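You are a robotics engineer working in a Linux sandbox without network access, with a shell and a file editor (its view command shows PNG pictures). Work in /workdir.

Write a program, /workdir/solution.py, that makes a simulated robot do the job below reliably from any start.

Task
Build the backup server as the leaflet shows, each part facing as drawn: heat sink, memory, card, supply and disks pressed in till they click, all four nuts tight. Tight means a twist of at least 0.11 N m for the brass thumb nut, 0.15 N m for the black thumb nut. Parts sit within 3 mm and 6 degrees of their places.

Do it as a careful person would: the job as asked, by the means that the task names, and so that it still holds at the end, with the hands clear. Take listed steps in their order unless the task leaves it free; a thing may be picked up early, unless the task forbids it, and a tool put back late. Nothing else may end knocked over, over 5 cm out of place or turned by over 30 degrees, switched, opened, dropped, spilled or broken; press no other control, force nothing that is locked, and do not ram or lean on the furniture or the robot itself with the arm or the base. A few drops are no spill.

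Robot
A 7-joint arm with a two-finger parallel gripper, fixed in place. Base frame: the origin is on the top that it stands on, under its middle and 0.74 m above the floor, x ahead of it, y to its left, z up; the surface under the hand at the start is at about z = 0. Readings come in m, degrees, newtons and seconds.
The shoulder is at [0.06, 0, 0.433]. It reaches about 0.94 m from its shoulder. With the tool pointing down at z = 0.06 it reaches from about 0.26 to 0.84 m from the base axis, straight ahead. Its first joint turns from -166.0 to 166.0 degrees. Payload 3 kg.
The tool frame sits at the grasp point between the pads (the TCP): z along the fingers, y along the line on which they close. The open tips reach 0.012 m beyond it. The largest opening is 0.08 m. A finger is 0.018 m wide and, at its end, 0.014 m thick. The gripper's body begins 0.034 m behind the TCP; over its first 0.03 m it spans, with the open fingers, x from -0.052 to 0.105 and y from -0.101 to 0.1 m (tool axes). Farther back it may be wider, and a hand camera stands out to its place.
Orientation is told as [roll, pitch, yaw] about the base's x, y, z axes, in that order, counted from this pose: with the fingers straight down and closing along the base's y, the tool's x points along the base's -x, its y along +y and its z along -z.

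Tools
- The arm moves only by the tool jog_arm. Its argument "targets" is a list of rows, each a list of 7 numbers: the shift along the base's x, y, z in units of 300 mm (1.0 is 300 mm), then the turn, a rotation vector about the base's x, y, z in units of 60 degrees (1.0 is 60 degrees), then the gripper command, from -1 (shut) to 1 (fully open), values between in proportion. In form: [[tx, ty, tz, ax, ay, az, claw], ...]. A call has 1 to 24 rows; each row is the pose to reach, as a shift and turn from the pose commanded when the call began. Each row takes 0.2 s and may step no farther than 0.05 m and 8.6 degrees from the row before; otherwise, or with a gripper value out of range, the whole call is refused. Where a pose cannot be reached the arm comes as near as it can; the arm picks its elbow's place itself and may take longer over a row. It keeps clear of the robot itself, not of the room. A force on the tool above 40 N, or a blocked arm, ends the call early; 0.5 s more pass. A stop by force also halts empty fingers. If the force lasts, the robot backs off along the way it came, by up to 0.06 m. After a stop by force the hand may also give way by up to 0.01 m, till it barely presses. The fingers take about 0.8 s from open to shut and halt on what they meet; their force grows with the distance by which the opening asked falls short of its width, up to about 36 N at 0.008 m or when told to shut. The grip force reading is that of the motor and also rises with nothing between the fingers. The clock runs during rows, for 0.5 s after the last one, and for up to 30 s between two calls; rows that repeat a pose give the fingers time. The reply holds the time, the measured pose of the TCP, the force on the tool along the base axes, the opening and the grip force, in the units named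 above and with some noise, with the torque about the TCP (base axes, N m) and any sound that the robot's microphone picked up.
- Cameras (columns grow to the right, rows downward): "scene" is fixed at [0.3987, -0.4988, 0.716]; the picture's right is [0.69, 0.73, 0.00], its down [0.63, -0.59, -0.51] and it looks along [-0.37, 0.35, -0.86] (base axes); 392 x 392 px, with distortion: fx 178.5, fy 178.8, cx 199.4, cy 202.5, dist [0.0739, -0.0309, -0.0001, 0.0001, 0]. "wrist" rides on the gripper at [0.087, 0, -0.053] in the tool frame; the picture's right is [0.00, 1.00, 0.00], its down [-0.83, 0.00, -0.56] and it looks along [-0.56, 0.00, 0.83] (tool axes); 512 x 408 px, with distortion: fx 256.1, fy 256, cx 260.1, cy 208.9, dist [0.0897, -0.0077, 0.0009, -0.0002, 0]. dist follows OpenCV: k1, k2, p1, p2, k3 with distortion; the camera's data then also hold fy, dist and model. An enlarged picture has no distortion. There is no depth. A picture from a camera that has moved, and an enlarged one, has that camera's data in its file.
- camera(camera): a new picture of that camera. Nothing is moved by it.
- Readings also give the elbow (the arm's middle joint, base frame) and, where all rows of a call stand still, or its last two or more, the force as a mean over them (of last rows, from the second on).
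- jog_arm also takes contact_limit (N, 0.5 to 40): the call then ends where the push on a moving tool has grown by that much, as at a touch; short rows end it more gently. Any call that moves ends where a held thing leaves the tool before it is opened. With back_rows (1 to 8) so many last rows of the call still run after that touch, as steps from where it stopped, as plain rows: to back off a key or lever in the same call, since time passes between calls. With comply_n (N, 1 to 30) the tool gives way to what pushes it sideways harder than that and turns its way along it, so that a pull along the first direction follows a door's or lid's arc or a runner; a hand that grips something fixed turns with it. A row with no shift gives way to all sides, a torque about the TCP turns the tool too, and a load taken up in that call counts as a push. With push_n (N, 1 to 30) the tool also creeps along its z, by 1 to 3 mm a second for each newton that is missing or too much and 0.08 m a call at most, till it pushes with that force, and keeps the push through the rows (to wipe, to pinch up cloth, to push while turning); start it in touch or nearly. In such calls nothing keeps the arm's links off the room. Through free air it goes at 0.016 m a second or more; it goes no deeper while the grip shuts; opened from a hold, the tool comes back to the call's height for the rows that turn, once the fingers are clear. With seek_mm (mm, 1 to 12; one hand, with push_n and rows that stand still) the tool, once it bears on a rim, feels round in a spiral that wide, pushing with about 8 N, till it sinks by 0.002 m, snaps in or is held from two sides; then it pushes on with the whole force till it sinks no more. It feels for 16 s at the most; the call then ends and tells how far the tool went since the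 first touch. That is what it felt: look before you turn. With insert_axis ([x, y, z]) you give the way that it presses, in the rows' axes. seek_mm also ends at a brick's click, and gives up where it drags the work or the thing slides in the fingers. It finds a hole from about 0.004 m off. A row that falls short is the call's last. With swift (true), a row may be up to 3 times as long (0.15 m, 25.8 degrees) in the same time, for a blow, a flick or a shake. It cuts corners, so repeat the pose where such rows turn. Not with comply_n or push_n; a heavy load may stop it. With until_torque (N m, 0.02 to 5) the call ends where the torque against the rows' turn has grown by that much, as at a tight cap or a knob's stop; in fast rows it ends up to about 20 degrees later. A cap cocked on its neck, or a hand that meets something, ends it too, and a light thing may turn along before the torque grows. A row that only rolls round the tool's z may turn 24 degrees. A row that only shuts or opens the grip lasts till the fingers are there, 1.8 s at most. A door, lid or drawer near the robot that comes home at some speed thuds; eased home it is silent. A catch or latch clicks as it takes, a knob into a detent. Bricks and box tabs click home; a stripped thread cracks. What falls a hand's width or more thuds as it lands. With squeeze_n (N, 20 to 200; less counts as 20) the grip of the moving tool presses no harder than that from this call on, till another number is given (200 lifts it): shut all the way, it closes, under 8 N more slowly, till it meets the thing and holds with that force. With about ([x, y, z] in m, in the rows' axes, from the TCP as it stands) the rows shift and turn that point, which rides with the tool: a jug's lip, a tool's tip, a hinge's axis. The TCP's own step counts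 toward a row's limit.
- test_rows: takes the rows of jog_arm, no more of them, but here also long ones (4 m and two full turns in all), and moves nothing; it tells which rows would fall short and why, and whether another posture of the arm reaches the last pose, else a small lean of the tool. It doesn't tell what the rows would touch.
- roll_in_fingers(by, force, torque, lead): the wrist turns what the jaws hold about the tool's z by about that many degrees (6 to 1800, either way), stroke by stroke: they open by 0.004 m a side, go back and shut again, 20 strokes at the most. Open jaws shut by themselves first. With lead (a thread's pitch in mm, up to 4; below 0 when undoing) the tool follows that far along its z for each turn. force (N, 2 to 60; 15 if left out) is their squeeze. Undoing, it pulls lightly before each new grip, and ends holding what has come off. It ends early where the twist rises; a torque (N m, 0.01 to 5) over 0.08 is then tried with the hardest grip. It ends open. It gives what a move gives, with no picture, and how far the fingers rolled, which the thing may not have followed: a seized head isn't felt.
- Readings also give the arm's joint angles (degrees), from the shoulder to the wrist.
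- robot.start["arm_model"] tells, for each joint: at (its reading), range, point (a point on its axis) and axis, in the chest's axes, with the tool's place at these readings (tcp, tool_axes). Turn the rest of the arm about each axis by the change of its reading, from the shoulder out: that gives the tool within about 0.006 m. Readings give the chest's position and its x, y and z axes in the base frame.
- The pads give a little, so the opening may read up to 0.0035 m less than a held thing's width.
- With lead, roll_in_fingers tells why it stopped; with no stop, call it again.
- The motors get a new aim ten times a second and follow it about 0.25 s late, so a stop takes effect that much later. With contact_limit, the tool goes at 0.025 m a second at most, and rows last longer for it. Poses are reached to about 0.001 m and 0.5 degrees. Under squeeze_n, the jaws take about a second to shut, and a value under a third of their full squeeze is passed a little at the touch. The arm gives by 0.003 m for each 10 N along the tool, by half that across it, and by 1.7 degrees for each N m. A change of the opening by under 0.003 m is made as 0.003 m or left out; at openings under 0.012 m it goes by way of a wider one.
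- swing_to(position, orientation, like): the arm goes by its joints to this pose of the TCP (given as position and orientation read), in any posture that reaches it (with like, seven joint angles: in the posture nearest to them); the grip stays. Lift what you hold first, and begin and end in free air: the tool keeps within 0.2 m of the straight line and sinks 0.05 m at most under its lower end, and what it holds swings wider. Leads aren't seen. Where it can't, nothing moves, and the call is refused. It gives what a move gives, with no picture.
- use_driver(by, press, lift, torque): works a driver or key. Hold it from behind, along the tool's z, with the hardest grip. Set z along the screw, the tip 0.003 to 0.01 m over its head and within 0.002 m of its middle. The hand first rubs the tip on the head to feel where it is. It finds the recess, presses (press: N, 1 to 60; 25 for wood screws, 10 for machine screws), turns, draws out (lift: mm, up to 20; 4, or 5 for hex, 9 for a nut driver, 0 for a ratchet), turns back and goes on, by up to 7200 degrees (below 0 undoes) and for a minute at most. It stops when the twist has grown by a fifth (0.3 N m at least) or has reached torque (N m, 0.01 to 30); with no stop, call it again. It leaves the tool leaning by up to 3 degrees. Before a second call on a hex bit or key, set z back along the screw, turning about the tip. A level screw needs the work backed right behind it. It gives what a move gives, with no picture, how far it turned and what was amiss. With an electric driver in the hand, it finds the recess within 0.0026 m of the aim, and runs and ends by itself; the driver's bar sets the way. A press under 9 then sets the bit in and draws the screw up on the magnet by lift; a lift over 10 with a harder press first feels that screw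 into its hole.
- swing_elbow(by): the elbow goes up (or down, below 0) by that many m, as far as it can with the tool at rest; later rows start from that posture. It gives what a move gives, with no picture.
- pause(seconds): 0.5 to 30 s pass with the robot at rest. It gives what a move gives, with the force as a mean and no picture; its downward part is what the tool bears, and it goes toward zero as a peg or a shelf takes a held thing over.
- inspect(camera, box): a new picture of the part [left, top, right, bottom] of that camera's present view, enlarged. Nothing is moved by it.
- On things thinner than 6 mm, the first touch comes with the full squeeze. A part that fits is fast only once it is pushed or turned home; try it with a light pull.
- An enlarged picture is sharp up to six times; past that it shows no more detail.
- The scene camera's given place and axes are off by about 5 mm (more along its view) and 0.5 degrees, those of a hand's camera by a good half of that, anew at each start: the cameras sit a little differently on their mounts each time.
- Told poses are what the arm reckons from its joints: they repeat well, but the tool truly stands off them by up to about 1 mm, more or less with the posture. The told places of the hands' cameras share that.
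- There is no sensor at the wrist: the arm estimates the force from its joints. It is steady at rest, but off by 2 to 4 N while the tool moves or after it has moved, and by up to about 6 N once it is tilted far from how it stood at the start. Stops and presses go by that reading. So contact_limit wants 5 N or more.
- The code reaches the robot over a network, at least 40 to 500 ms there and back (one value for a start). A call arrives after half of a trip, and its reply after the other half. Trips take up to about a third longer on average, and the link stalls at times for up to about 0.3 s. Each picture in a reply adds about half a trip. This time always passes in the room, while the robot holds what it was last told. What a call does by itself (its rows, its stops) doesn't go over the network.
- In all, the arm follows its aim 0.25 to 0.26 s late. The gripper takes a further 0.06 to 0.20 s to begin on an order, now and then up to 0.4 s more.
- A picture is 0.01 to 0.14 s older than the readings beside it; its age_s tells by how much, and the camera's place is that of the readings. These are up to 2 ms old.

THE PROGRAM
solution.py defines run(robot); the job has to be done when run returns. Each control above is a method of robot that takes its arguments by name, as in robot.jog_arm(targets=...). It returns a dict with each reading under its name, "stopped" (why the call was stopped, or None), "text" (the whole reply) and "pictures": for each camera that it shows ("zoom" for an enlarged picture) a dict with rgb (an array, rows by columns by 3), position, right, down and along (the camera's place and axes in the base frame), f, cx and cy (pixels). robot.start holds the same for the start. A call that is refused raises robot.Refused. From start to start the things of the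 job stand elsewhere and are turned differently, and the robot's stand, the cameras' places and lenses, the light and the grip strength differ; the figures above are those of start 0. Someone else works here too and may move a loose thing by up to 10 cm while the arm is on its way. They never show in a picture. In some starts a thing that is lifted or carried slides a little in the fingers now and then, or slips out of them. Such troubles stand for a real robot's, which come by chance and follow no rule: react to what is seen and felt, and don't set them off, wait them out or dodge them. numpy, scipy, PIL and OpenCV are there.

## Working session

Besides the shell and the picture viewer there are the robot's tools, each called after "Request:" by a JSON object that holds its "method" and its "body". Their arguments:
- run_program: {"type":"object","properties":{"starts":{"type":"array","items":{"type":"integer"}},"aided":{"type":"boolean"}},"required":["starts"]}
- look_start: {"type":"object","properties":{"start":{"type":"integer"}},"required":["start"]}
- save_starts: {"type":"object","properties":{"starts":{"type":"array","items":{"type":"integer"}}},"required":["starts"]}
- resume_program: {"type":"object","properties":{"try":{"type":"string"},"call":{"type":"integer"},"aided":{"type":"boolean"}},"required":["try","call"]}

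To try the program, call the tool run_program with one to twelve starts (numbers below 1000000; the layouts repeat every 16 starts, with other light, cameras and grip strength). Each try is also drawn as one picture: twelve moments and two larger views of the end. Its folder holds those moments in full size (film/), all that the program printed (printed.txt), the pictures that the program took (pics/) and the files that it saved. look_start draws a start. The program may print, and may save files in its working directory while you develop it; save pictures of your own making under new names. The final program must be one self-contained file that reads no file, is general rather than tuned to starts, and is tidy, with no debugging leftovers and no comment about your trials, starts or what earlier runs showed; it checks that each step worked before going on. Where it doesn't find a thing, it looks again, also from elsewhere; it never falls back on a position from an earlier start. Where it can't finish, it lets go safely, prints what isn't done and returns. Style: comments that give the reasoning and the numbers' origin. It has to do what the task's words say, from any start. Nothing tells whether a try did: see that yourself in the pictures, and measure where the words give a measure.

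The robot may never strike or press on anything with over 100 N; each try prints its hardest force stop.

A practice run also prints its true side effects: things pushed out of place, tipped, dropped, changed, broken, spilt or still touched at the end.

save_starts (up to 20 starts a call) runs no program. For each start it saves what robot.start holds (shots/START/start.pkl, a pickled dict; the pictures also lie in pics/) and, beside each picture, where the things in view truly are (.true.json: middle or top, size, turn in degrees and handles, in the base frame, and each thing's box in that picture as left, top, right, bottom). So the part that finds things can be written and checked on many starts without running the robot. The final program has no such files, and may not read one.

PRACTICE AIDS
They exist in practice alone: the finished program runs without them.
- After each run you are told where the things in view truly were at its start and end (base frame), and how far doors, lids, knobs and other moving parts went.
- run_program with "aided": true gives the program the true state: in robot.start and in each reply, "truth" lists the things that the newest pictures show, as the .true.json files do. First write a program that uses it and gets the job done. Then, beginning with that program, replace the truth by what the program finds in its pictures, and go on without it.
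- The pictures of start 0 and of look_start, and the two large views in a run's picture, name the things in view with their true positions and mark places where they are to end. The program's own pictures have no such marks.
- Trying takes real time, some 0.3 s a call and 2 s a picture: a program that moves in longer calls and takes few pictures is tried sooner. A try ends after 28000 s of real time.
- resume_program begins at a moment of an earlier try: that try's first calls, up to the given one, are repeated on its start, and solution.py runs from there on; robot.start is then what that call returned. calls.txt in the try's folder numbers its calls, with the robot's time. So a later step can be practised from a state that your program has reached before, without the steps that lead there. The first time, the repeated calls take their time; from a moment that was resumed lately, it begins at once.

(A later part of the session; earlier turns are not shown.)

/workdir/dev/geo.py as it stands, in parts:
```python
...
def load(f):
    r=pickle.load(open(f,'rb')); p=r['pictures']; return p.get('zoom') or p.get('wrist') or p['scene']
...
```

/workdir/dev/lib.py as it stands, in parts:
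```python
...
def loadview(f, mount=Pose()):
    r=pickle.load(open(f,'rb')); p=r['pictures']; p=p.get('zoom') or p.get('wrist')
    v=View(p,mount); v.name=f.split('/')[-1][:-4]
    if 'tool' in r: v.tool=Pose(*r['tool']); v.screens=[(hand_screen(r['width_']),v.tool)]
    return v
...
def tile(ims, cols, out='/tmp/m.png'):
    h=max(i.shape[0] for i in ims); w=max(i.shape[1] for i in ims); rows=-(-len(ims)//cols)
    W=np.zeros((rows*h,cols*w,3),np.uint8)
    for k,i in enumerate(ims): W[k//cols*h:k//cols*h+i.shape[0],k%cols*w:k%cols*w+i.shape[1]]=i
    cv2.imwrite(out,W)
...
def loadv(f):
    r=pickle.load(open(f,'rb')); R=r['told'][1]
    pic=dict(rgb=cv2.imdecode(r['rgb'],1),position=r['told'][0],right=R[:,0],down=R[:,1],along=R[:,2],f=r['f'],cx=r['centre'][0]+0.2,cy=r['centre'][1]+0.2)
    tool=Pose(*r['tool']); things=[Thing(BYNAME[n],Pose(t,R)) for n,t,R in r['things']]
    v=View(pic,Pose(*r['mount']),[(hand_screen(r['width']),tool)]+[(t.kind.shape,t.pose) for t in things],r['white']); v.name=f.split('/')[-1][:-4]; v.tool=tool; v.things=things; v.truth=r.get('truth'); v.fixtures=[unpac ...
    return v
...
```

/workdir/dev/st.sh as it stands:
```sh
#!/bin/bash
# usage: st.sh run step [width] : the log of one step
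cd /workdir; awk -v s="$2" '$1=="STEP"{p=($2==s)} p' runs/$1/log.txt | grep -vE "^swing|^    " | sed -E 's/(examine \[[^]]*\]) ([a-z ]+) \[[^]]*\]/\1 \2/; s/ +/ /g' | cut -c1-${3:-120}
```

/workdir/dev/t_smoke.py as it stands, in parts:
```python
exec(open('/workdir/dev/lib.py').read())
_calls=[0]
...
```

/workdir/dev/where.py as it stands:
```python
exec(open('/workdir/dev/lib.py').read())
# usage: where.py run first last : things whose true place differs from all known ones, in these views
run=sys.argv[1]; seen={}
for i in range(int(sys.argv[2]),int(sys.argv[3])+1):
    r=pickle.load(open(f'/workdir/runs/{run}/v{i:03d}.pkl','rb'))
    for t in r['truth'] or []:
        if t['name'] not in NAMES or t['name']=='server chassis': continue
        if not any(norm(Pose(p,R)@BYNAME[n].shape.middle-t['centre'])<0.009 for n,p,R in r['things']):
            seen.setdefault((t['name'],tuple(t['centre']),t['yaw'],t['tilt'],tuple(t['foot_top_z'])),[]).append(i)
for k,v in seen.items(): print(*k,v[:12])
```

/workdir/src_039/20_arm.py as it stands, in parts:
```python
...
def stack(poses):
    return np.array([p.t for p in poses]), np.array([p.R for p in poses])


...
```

View /tmp/m.png

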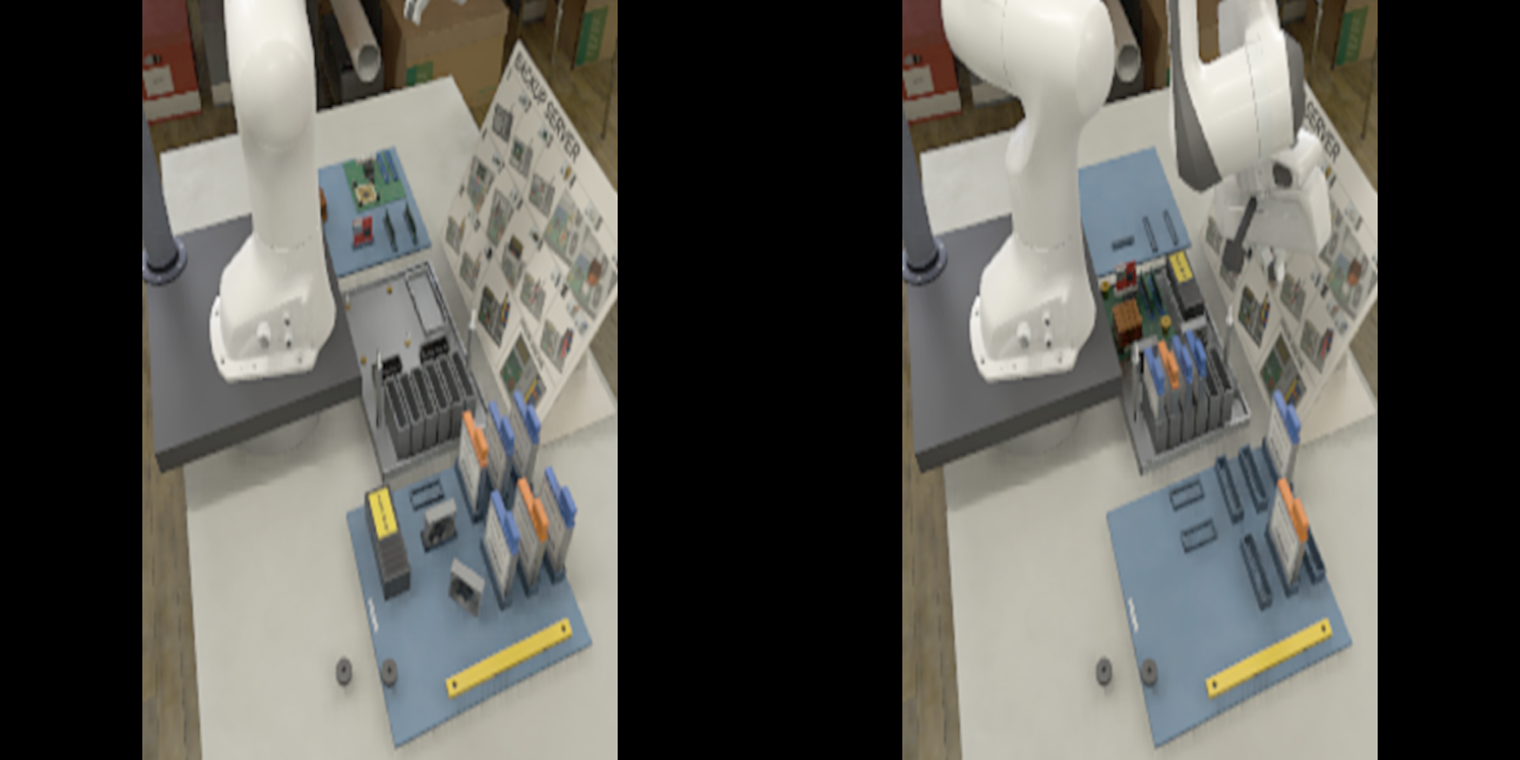

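```bash
cd /workdir; export OPENBLAS_NUM_THREADS=1; cat > /tmp/mast.py <<'E'
exec(open('/workdir/dev/lib.py').read())
ims=[]
for s in range(16):
    p=pickle.load(open(f'/workdir/shots/{s}/start.pkl','rb'))['pictures']['scene']
    R=np.stack([p['right'],p['down'],p['along']]); K=np.array([[p['f'],0,p['cx']],[0,p['fy'],p['cy']],[0,0,1]])
    im=(255*(cv2.resize(p['rgb'][:,:,::-1],None,fx=1,fy=1)/255.)**0.6).astype(np.uint8).copy()
    def pr(P):
        return cv2.projectPoints((np.array(P,float)-p['position'])@R.T,np.zeros(3),np.zeros(3),K,p['dist'])[0].reshape(-1,2)
    for x in (-0.2,-0.15,-0.1,-0.05):
        for y in (0.1,0.15,0.2):
            u=pr([[x,y,0.101]])[0]
            if abs(u).max()<2000: cv2.circle(im,tuple(map(int,u)),1,(0,0,255) if (x,y)!=(-0.1,0.15) else (0,255,0),-1)
    cv2.putText(im,str(s),(3,12),0,0.45,(0,255,255)); ims.append(im)
tile(ims,4)
E
python3 /tmp/mast.py
```

```text
(no output)
```

View /tmp/m.png

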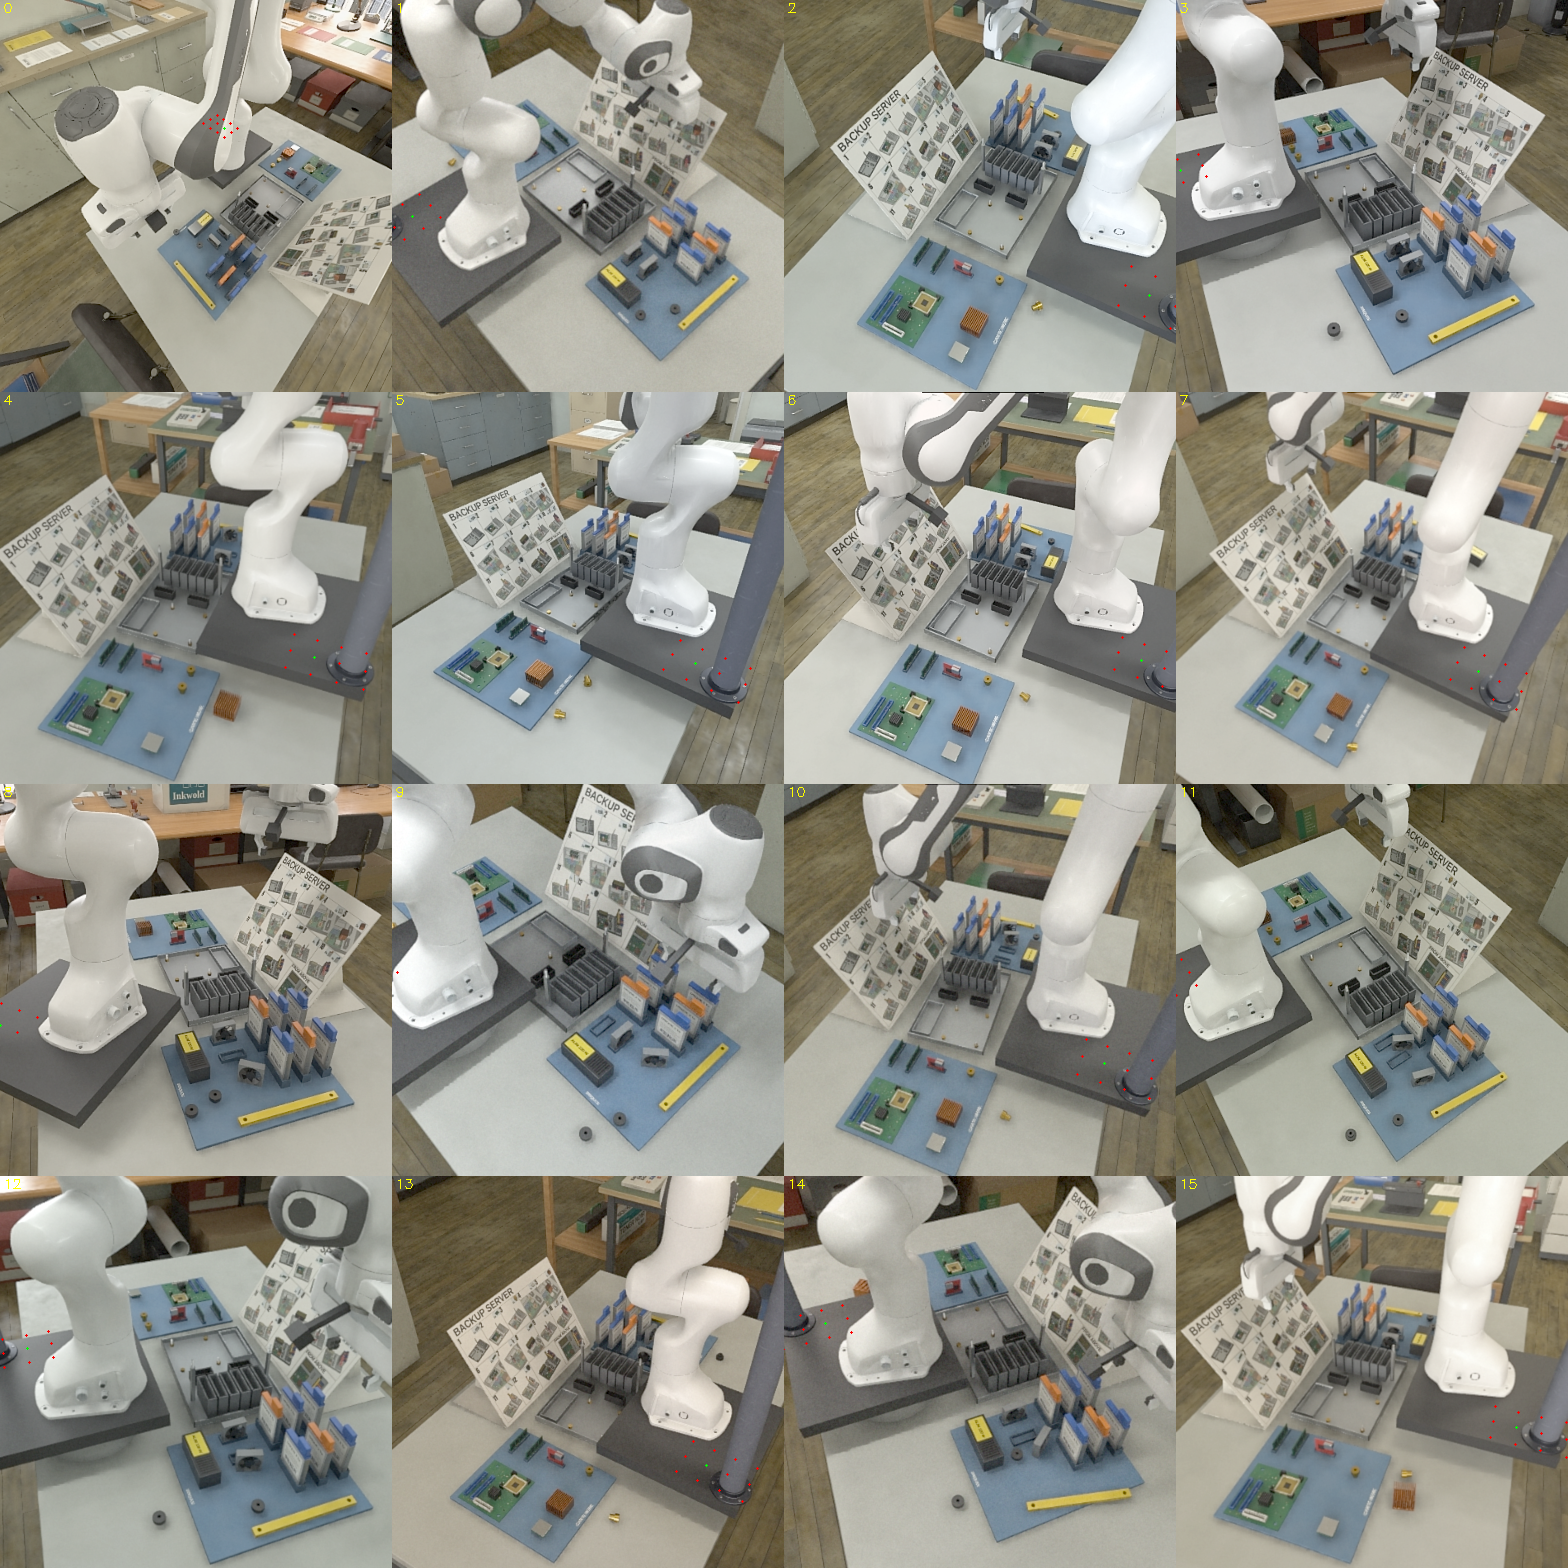

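```bash
cd /workdir; export OPENBLAS_NUM_THREADS=1; dev/st.sh 039_start23 4 140 | grep -v -E "check" | tail -32; dev/st.sh 039_start23 5 140 | grep -v check | head -24; dev/st.sh 039_start23 6 140 | head -12;  awk '$1>=730 && $1<=737' runs/039_start23/trace.txt | cut -c1-220
```

```text
STEP 4 heat sink False 10
choose heat sink 5.11 cost 0.65 width 46.00 lean 0 yaw 179 35
 examine ['v099'] heat sink [160.88 344.66 7.94] 90 0.00
pick heat sink off plan [ 0.5 0.17 -0.04] [ 0.01 0.04 -0.05]
 gripped 45.60 [0.21 0.44 0.46]
TROUBLE 529 the part slipped out of the fingers
 edges 500 668880
 hunch v100 heat sink 0.80 [168. 343. 24.] -97 1
 edges 500 208322
 examine ['v108', 'v109'] heat sink [167.22 343.5 7.2 ] -97 0.00
 closer v108 2 0.80 0.80 [167. 344. 23.] -97 0
 examine ['v108', 'v109'] heat sink [166.9 343.81 42.14] 83 177.40
 closer v108 2 0.45 0.45 [168. 343. 25.] 83 175
 examine ['v108', 'v109'] heat sink [167.23 343.49 7.36] -97 0.00
 closer v108 2 0.80 0.80 [167. 343. 23.] -97 0
choose heat sink 5.03 cost 0.65 width 46.00 lean 0 yaw 179 37
 examine ['v108', 'v109', 'v110'] heat sink [167.22 343.51 7.76] -97 0.00
pick heat sink off plan [0.01 0.02 0.4 ] [ 0.01 0.03 -0.03]
 gripped 45.60 [-0.43 -0.31 0.34]
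 load v111 0.89 [0.45 0.6 0.22] [-0.06 -0.11 0.09]
 depth -0.60 0.90
 base v112 0.77 0.77 [ 0.16 0.08 -0.2 ] [-0.02 0.01 0. ]
 lowered [-0.38 -0.11 0.32] [-0.3 -2.8 0.3]
 pushed 12 [-0.38 -0.11 0.22] [ 0.46 -1.06 9.69] heard: snap
 seated v113 0.85 [ 0.32 -0.26 0.36] [-0.02 -0.09 0.03]
STEP 5 memory module True 7
choose memory module 5.79 cost 0.00 width 68.00 lean 0 yaw -1 4
 examine ['v114'] memory module [360.12 260.86 8.05] 90 0.00
pick memory module off plan [-0.34 8. 0.06] [ 0. 0.01 -0.03]
TROUBLE 614 the fingers met something beside the memory module
choose memory module 4.86 cost 0.93 width 68.00 lean 8 yaw 179 31
 examine ['v115'] memory module [361.07 260.66 7.9 ] 90 0.00
pick memory module off plan [ 0.96 -0.2 -0.15] [0. 0.01 0. ]
TROUBLE 636 the fingers met something beside the memory module
choose memory module 5.98 cost 0.00 width 68.00 lean 0 yaw 179 4
 examine ['v116'] memory module [310.83 244.9 8.2 ] 90 0.00
pick memory module off plan [0.36 0.3 0.19] [-0. 0.03 0.04]
 gripped 67.20 [ 0.07 0. -0.6 ]
DROP 648 [311.1 245.1 76.7]
TROUBLE 649 forced drop
 edges 67 46284
 hunch v117 memory module 0.64 [313. 245. 26.] 90 170
 edges 9 1032
 examine ['v125', 'v126'] memory module [310.2 245.88 37.31] -90 180.00
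 closer v125 2 0.57 0.57 [310. 246. 22.] -90 180
 examine ['v125', 'v126'] memory module [310.18 245.77 7.43] 90 0.00
 closer v125 2 0.64 0.64 [310. 246. 22.] 90 0
 examine ['v125', 'v126'] memory module [310.19 245.9 37.32] 90 180.00
 closer v125 2 0.59 0.59 [310. 246. 22.] 90 180
STEP 6 memory module False 24
choose memory module 4.49 cost 0.00 width 68.00 lean 0 yaw -1 90
 examine ['v131'] memory module [360.28 260.67 8.01] 90 0.00
pick memory module off plan [-0.8 0.01 0.11] [-0.01 -0.01 0.27]
TROUBLE 737 the fingers met something beside the memory module
choose memory module 4.34 cost 1.42 width 68.00 lean 24 yaw -1 127
 examine ['v132'] memory module [362.23 258.76 0.02] 90 0.00
 examine ['v133'] memory module [360.58 261. 8.13] 90 0.00
choose memory module 4.35 cost 1.42 width 68.00 lean 24 yaw -1 127
 examine ['v134'] memory module [360. 261.02 8.01] 90 0.00
pick memory module off plan [0. 0. 0.] [0. 0. 0.]
TROUBLE 763 the fingers met something beside the memory module
730 jog_arm 5 {} t 1200.1 [361.1 260.2  49.4] [-0.8, 0.1, 0.5] F [1.0, -0.1, 8.3] T [-0.32, 0.2, 0.02] w 0.0774 0.4 q [ 11  39  17 140 -74  12  98] | roll: [130.0, -310.0]
731 jog_arm 2 {} t 1201.1 [359.6 260.6  50.1] [-0.2, 0.1, 0.5] F [1.4, 0.4, -0.8] T [-0.01, 0.23, -0.14] w 0.0774 0.1 q [ 11  38  17 140 -75  11  98] | roll: [130.0, -310.0]
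732 jog_arm 2 {} t 1202.0 [360.4 260.6  53.5] [-0.2, 0.1, 0.5] F [0.2, -0.9, -1.8] T [0.08, 0.05, -0.17] w 0.0774 0.0 q [ 10  38  17 140 -74  11  97] | roll: [130.0, -310.0]
733 jog_arm 2 {} t 1203.0 [360.3 260.7  53.4] [-0.2, 0.1, 0.5] F [0.2, -0.8, -1.7] T [0.07, 0.06, -0.17] w 0.0774 0.0 q [ 10  38  17 140 -74  11  97] | roll: [130.0, -310.0]
734 jog_arm 2 {} t 1204.0 [360.2 260.8  54.5] [-0.2, 0.1, 0.5] F [0.1, -0.8, -1.6] T [0.08, 0.14, -0.1] w 0.0774 0.0 q [ 10  38  17 141 -74  11  97] | roll: [130.0, -310.0]
735 jog_arm 6 {'contact_limit': 7} t 1205.1 [360.2 260.9  50. ] [-0.3, 0.1, 0.5] F [-1.3, -1.3, 0.0] T [0.06, -0.05, 0.14] w 0.0774 0.4 q [ 11  38  17 140 -74  11  98] | roll: [130.0, -310.0] / stopped in row 3: the forc
736 jog_arm 5 {} t 1206.7 [360.7 260.7  70.2] [-0.2, 0.1, 0.5] F [0.4, -0.3, -1.5] T [0.15, 0.03, 0.01] w 0.0774 0.1 q [  8  35  20 143 -70  12  93] | roll: [130.0, -300.0]
737 jog_arm 3 {} t 1207.9 [360.1 261.1  99.5] [-0.2, 0.1, 0.5] F [0.5, -0.4, -0.1] T [0.18, 0.11, -0.04] w 0.0774 0.1 q [  4  30  25 146 -62  14  87] | roll: [130.0, -300.0]
```

```bash
cd /workdir; export OPENBLAS_NUM_THREADS=1; grep -a "memory module" runs/039_start23/log.txt | head -8 | cut -c1-200; python3 dev/show.py 039_start23 3 0.9 114 114r 131 132 133 116; python3 dev/where.py 039_start23 114 134; cat src/40_parts.py
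```

```text
  examine ['v043'] memory module [0.61, 0.61, 0.61, 0.6, 0.6, 0.63] [360.46 252.87   7.98] 90 0.00
  v043 memory module 0.63 [360. 253.  23.] 90 0 True
  examine ['v044'] memory module [0.58, 0.71, 0.55, 0.64, 0.62, 0.64] [310.49 244.6    8.01] 90 0.00
  v044 memory module 0.64 [310. 245.  23.] 90 0 True
  check memory module 0.46 [360. 253.  23.]
  check memory module 0.62 [310. 245.  23.]
STEP 5 memory module True 7
choose memory module 5.79 cost 0.00 width 68.00 lean 0 yaw -1 4
memory module (0.36, 0.245, 0.023) -90.0 0 (0.008, 0.038) [115, 128, 129, 130, 131]
memory module (0.359, 0.245, 0.023) -90.0 3 (0.008, 0.038) [116]
memory module (0.36, 0.245, 0.023) -90.0 1 (0.008, 0.038) [117, 118, 119, 120, 121, 122, 123, 124, 125, 126, 127, 132]
memory module (0.31, 0.246, 0.023) -90.0 0 (0.008, 0.038) [117, 118, 119, 120, 121, 122, 123, 124, 125, 126]
# ---------------------------------------------------------------------------------------------------------------------
# The kit. Sizes are measured from close pictures, to about 0.1 mm. Each part's origin is the middle of its underside,
# and its axes are those of the chassis when it faces as the leaflet draws it: x towards the disks, y to the supply.
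# ---------------------------------------------------------------------------------------------------------------------

FLOOR, STANDOFF, BOARD_TOP, SHOULDER_OF_POST = 8, 15, 3, 108.7
BOARD_PLACE = (-82, -35)
HOLES = ((-53, -50), (53, 44))  # in the board; the studs stand under them
STUD_TOP, POST_TOP = 30, 131
SOCKET, CHIPSET, CARD_SLOT, MEMORY_SLOTS = (32, -30), (-17, -9), (-52, -4), ((-16, 28), (-16, 51))
SUPPLY_PLACE, FAN_PLACES, POSTS = (-85, 73), ((12, -50), (12, 50)), ((76, -90), (76, 90))
BAYS = [(100, 26 * (i - 2.5)) for i in range(6)]
DISK_ORDER = ("blue", "orange", "blue", "blue", "orange", "blue")


def pockets(places, length, width, z, colour):
    """Solids and lines of pockets. Their rims are flat for 1.65 mm and then slope inwards, to lead a part in."""
    return ([block(about(x, length), about(y, width), z, colour) for x, y in places],
            [frame(about(x, length - 3.3), about(y, width - 3.3), z[1]) for x, y in places])


def assembled(*groups):
    return Shape(*([item for group in groups for item in group[i]] for i in range(2)))


def chassis_shape():
    x, y = (-155, 155), (-110.6, 108)
    walls = [block(span, y, (0, 22), "steel") for span in ((-155, -152.3), (152.3, 155))]
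    walls += [block(x, span, (0, 22), "steel") for span in ((-110.6, -107.9), (105.3, 108))]
    solids, lines = walls + [block(x, y, (0, FLOOR))], [frame((-152.3, 152.3), (-107.9, 105.3), FLOOR)]
    for hole in itertools.product(*zip(*HOLES)):
        place = np.add(BOARD_PLACE, hole)
        solids.append(rod(*place, 11.2, (FLOOR, STANDOFF), "brass"))
        if hole in HOLES:
            solids.append(rod(*place, 4.9, (STANDOFF, STUD_TOP - 1.6), "steel"))
    for place in POSTS:
        solids += [rod(*place, 10.4, (FLOOR, SHOULDER_OF_POST)),
                   rod(*place, 6, (SHOULDER_OF_POST, POST_TOP - 1.7), "steel")]
        top = ring((*place, SHOULDER_OF_POST), 12.1, sides=6, phase=30)
        lines += [top, np.stack([top[:, 0], top[:, 0] * [1, 1, 0] + FLOOR * MM * Z], 1)]
    return assembled((solids, lines), pockets([SUPPLY_PLACE], 117.3, 51.3, (FLOOR, 22), "steel"),
                     pockets(FAN_PLACES, 22.2, 57.2, (FLOOR, 32), "black"),
                     pockets(BAYS, 79, 21.1, (FLOOR, 63), "dark"))


def board_shape():
    x, y = SOCKET
    solids = [block(130, 125, (0, BOARD_TOP), "green"),
              block(about(CHIPSET[0], 22), about(CHIPSET[1], 22), (BOARD_TOP, 23), "black"),
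              block(about(x, 13.6), about(y, 13.6), (BOARD_TOP, 3.2), "dark"),
              block(about(x, 35.4), about(y, 35.4), (BOARD_TOP, 3.1), "brass")]
    for a in SIDES:
        solids += [block(about(x + a * 19.8, 1.8), about(y, 41.4), (BOARD_TOP, 6), "pale"),
                   block(about(x, 41.4), about(y + a * 19.8, 1.8), (BOARD_TOP, 6), "pale")]
        for b in SIDES:  # the corner brackets that take the heat sink
            solids += [block(about(x + a * 25.8, 1.6), about(y + b * 21.1, 11), (BOARD_TOP, 15), "black"),
                       block(about(x + a * 21.1, 11), about(y + b * 25.8, 1.6), (BOARD_TOP, 15), "black")]
    return assembled((solids, [ring((*hole, BOARD_TOP), 6.8) for hole in HOLES]),
                     pockets([CARD_SLOT], 10.55, 51.25, (BOARD_TOP, 10), "pale"),
                     pockets(MEMORY_SLOTS, 75.2, 10.55, (BOARD_TOP, 10), "blue"))


def disk_shape(colour):
    label = [loop(np.array([[-29.5, -5.9, 13.3], [29.5, -5.9, 13.3], [29.5, -5.9, 86.7], [-29.5, -5.9, 86.7]]) * MM)]
    return Shape([block(69.7, 11.8, (0, 94.8), "steel"), block(69.7, 11.8, (94.8, 100), colour),
                  block((3.2, 32.6), 9.6, (100, 119.6), colour), block(71, 13, (0, 20))], label)


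def nut_shape(head, neck, neck_height, bore, colour):
    top = neck_height + 10
    return Shape([rod(0, 0, head, (neck_height, top), colour), rod(0, 0, neck, (0, neck_height), colour)],
                 [ring((0, 0, z), bore) for z in (0, top)])


RESTS = {"upright": np.eye(3), "on +x": rot(1, 90), "on -x": rot(1, -90), "on +y": rot(0, -90), "on -y": rot(0, 90),
         "upside down": rot(1, 180)}


class Kind:
    """A sort of part: its looks, its bulk, the turn after which it is the same again, and how many the kit has."""

    def __init__(self, name, colour, shape, hull, period, count=1):
        self.name, self.colour, self.shape, self.hull = name, colour, shape, Boxes.of(hull)
        self.period, self.count = period, count
        # Nuts are round, and they come lying any way up.
        self.rests = ["upright", "on +x", "upside down"] if period == 0 else list(RESTS)
        self.usual_rests = self.rests if period == 0 else ["upright"]

    def rest_at(self, pose):
        """The way of resting that a pose comes nearest to."""
        return max(RESTS, key=lambda rest: RESTS[rest][2] @ pose.R[2])

    def colour_in(self, rest):
        """The most telling colour: the supply's label and the processor's lid may be out of sight."""
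        hidden = self is SUPPLY and rest != "upright" or self is PROCESSOR and rest == "upside down"
        return self.shape.colours[0] if hidden else self.colour


def span(place, length, width, low, high):
    return *about(place[0], length), *about(place[1], width), low, high


MIDDLE = (0, 0)
CHASSIS = Kind("chassis", "dark", chassis_shape(),
               [(-155, 155, -111, 108, 0, FLOOR), (-155, -152, -111, 108, 0, 22), (152, 155, -111, 108, 0, 22),
                (-155, 155, -111, -108, 0, 22), (-155, 155, 105, 108, 0, 22), (60.5, 139.5, -76, 76, 0, 63),
                span(SUPPLY_PLACE, 117, 51, 0, 22)] + [span(p, 22, 57, 0, 32) for p in FAN_PLACES]
               + [span(p, 11, 11, 0, SHOULDER_OF_POST) for p in POSTS] + [span(p, 6, 6, 0, POST_TOP) for p in POSTS]
               + [span(np.add(BOARD_PLACE, h), 5, 5, 0, STUD_TOP) for h in HOLES], 360)
BOARD = Kind("mainboard", "green", board_shape(),
             [span(MIDDLE, 130, 125, 0, BOARD_TOP), span(CHIPSET, 22, 22, 0, 23), span(CARD_SLOT, 10.5, 51, 0, 10),
              span(SOCKET, 41, 41, 0, BOARD_TOP)] + [span(p, 75, 10.5, 0, 10) for p in MEMORY_SLOTS]
             + [span(np.add(SOCKET, (a * 21, b * 21)), 11, 11, 0, 15) for a in SIDES for b in SIDES], 360)
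BRASS_NUT = Kind("brass thumb nut", "brass", nut_shape(19, 12.8, 12.1, 5.5, "brass"), [span(MIDDLE, 17.5, 17.5, 12, 22), span(MIDDLE, 12.8, 12.8, 0, 12)], 0, 2)
PROCESSOR = Kind("processor", "tin", Shape([block(33.8, 33.8, (0, 1.5), "green"), block(32.3, 32.3, (1.5, 6), "tin")]),
                 [span(MIDDLE, 34, 34, 0, 6)], 90)
HEAT_SINK = Kind("heat sink", "copper", Shape([block(45.8, 45.7, (0, 5.5), "copper")]
                                    + [block(46, about(4.04 * (i - 5.5), 1.75), (5.5, 32), "copper") for i in range(12)]),
                 [span(MIDDLE, 46, 46, 0, 32)], 180)
MEMORY = Kind("memory module", "green", Shape([block(68, 1.6, (0, 30), "green"), block(69, 4, (0, 7))]
                                     + [block(about(16 * (i - 1.5), 12), 3.7, (11, 27.1), "black") for i in range(4)]),
              [span(MIDDLE, 68, 3.7, 0, 30)], 180, 2)
CARD = Kind("card", "red", Shape([block(1.65, 44, (0, 46.1), "red"), block(13.8, (-21.8, -3.1), (28.3, 43.9), "steel"),
                           block(3.7, (0, 16.1), (14.2, 31.1), "black"), block(4, 45, (0, 7))]),
            [span(MIDDLE, 3.7, 44, 0, 46), (-7, 7, -22, -3, 28, 44)], 360)
SUPPLY = Kind("power supply", "yellow", Shape([block(109.2, 43.3, (0, 39.8), "black"),
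                                     block((-49.7, 5.7), 32.2, (39.8, 39.9), "yellow")]),
              [span(MIDDLE, 110, 44, 0, 40)], 360)
FAN = Kind("fan", "grey", Shape([block(15.1, 50, (0, 50.1), "grey"), block(16, 51, (0, 9))], [ring((x, 0, 25.1), 45.8, 0) for x in (-7.5, 7.5)]),
           [span(MIDDLE, 15, 50, 0, 50)], 180, 2)
DISKS = {colour: Kind(colour + " disk", colour, disk_shape(colour), [span(MIDDLE, 70, 12, 0, 100), (3, 33, -5, 5, 100, 120)],
                      360, DISK_ORDER.count(colour)) for colour in ("orange", "blue")}
BAR = Kind("clamp bar", "yellow", Shape([block(16, 202.2, (0, 9.6), "yellow")], [ring((0, y, 9.6), 7.7) for y in (-90, 90)]),
           [span(MIDDLE, 16, 202, 0, 10)], 180)
BLACK_NUT = Kind("black thumb nut", "graphite", nut_shape(24, 14, 8.1, 6.6, "graphite"), [span(MIDDLE, 22, 22, 8, 18), span(MIDDLE, 14, 14, 0, 8)], 0, 2)


def fixture(length, width, z, is_pocket=False):
    """A mat, or a stand or pocket on one."""
    solids, rim = pockets([MIDDLE], length, width, z, "mat")
    return Kind("fixture", "mat", Shape(solids, rim * is_pocket), [span(MIDDLE, length, width, *z)], 180)


# What keeps a part upright on its mat, in the part's frame.
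HOLDERS = {PROCESSOR: fixture(24, 24, (-8, 0)), MEMORY: fixture(76, 11.5, (0, 8), True),
           CARD: fixture(11.5, 52, (0, 8), True), FAN: fixture(23, 58.3, (0, 10), True),
           **dict.fromkeys(DISKS.values(), fixture(78.3, 20.3, (0, 22), True))}
# The leaflet is an A3 sheet that leans back at 60 degrees, 8 mm up from where its plane meets the table.
LEAFLET_SLOPE = Pose(R=rot(0, 60)) @ at(0, 8, 0)
LEAFLET_FRAMES = [frame(420, (0, 297), 0), frame(402, (8, 94), 0), frame(402, (95, 182), 0), frame((-122, -41), (8, 182), 0)]
LEAFLET = Kind("leaflet", "pale", Shape([block(420, (4, 5), (0, 1))], [LEAFLET_SLOPE @ f for f in LEAFLET_FRAMES]), [], 360)
LEAFLET.hull = Boxes.join([Boxes.of([(-212, 212, 0, 299, -150, 0)]).placed(LEAFLET_SLOPE), Boxes.of([(-212, 212, 3, 160, 0, 8)])])
LEAFLET_SHEET = Shape([block(420, (0, 297), (-2, 0))])
LEAFLET_GROUND = Boxes.of([(-212, 212, 0, 400, 0, 8)])  # covered by it, or out of reach behind it
# Large things come first, so that small ones are not mistaken for details of them.
KINDS = [BOARD, SUPPLY, BAR, *DISKS.values(), HEAT_SINK, CARD, MEMORY, FAN, PROCESSOR, BRASS_NUT, BLACK_NUT]
```

View /tmp/m.png

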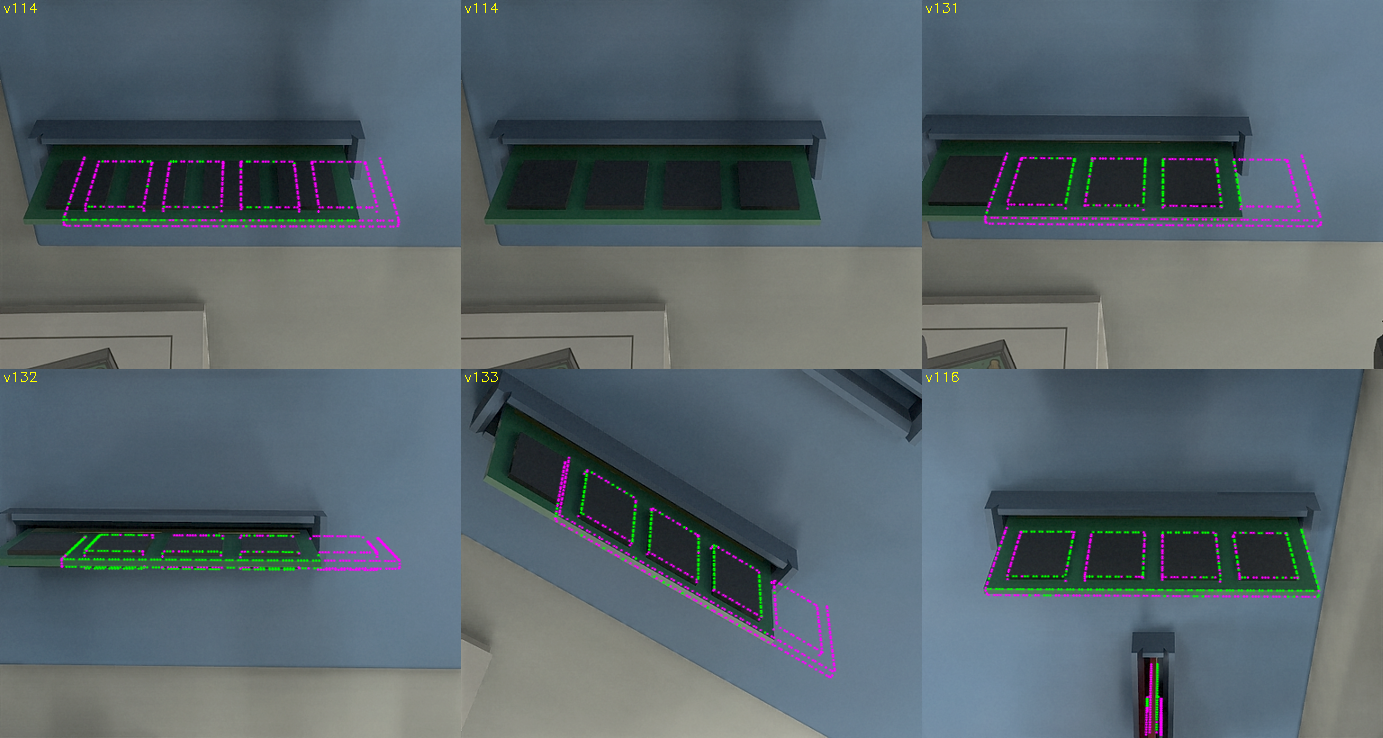

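```bash
cd /workdir; export OPENBLAS_NUM_THREADS=1; dev/st.sh 039_start27 4 140 | head -30; dev/st.sh 039_start27 5 140 | grep -v -E "check|edges" | head -30;  dev/st.sh 039_start27 16 140 | grep -v -E "check" | head -30; python3 dev/where.py 039_start27 95 130
```

```text
STEP 4 heat sink True 14
choose heat sink 5.98 cost 0.00 width 46.00 lean 0 yaw -91 4
 examine ['v101'] heat sink [208.83 304.15 8.36] 91 0.00
pick heat sink off plan [1.01 0.4 0.33] [-0. -0.01 -0.07]
 gripped 45.80 [-0.02 -0.05 -0.26]
DROP 506 [243.5 269.2 111.8]
TROUBLE 507 forced drop
 edges 0 0
 edges 0 0
 edges 0 0
 edges 0 0
 edges 0 0
 edges 0 0
 edges 0 0
 edges 0 0
 edges 0 0
 edges 0 0
 edges 0 0
 edges 0 0
 edges 0 0
 edges 0 0
FAILED 4 the heat sink is not to be found
== checkpoint 4 2857 cpu 181.10 t 1018.90 MB 465
STEP 5 memory module False 21
choose memory module 5.89 cost 0.00 width 68.00 lean 0 yaw 179 4
 examine ['v073', 'v074', 'v102'] memory module [359.71 205.47 7.91] 91 0.50
pick memory module off plan [-0.06 -0.22 0.38] [ 0.04 -0.51 0.01]
 gripped 67.30 [0.14 0.45 0.49]
 load v103 0.58 [0.26 0.11 0.48] [0.63 0.02 0.01]
 depth -0.12 0.88
 base v104 0.64 0.64 [-0.3 -0.11 -0.02] [ 0.01 0.21 -0.03]
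 lowered [-0.1 0.09 7.7 ] [-1.6 0.1 -0.7]
 pushed 12 [-0.36 -0.17 4.9 ] [-1.29 -1.97 9.93] 
 pushed 20 [-0.1 -0.01 -0.4 ] [-2.16 -2.29 13.5 ] heard: snap
 seated v105 0.68 [ 0.08 -0.15 -0.14] [ 0.03 0.2 -0.05]
STEP 16 blue disk True 22
choose blue disk 5.99 cost 0.00 width 29.40 lean 0 yaw -2 3
 examine ['v146'] blue disk [ 391.08 -275.06 7.84] -90 0.00
pick blue disk off plan [ 0.33 -0.03 -0.1 ] [ 0.01 -0. -0.04]
 gripped 30.00 [-0.29 -0.14 -0.64]
DROP 3262 [ 399.7 -175.8 274.8]
TROUBLE 3263 forced drop
 edges 6 214
 examine ['v147', 'v148'] blue disk [ 393.15 -154.09 7.91] 88 0.00
 closer v147 2 0.08 0.08 [ 401. -157. 68.] -92 0
 edges 67 40335
 edges 63 46356
 edges 40 25421
 edges 37 13828
 edges 23 8843
 edges 23 23136
 edges 40 21825
 edges 38 21918
 edges 45 20050
 edges 43 23800
 edges 30 7542
 edges 21 11516
 edges 111 68083
 edges 111 98668
 hunch v197 heat sink 0.73 [208. 304. 23.] 90 1
 edges 500 231366
 examine ['v205', 'v206'] heat sink [207.75 304.27 7.92] -91 0.00
 closer v205 2 0.68 0.68 [208. 304. 24.] -91 0
 examine ['v205', 'v206'] heat sink [198.57 303.02 19.27] -90 78.20
 closer v205 2 0.37 0.37 [216. 303. 23.] -90 78
heat sink (0.208, 0.304, 0.024) -91.0 0 (0.008, 0.04) [102, 103, 104, 105, 106, 107, 108, 109, 110, 111, 112, 113]
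```

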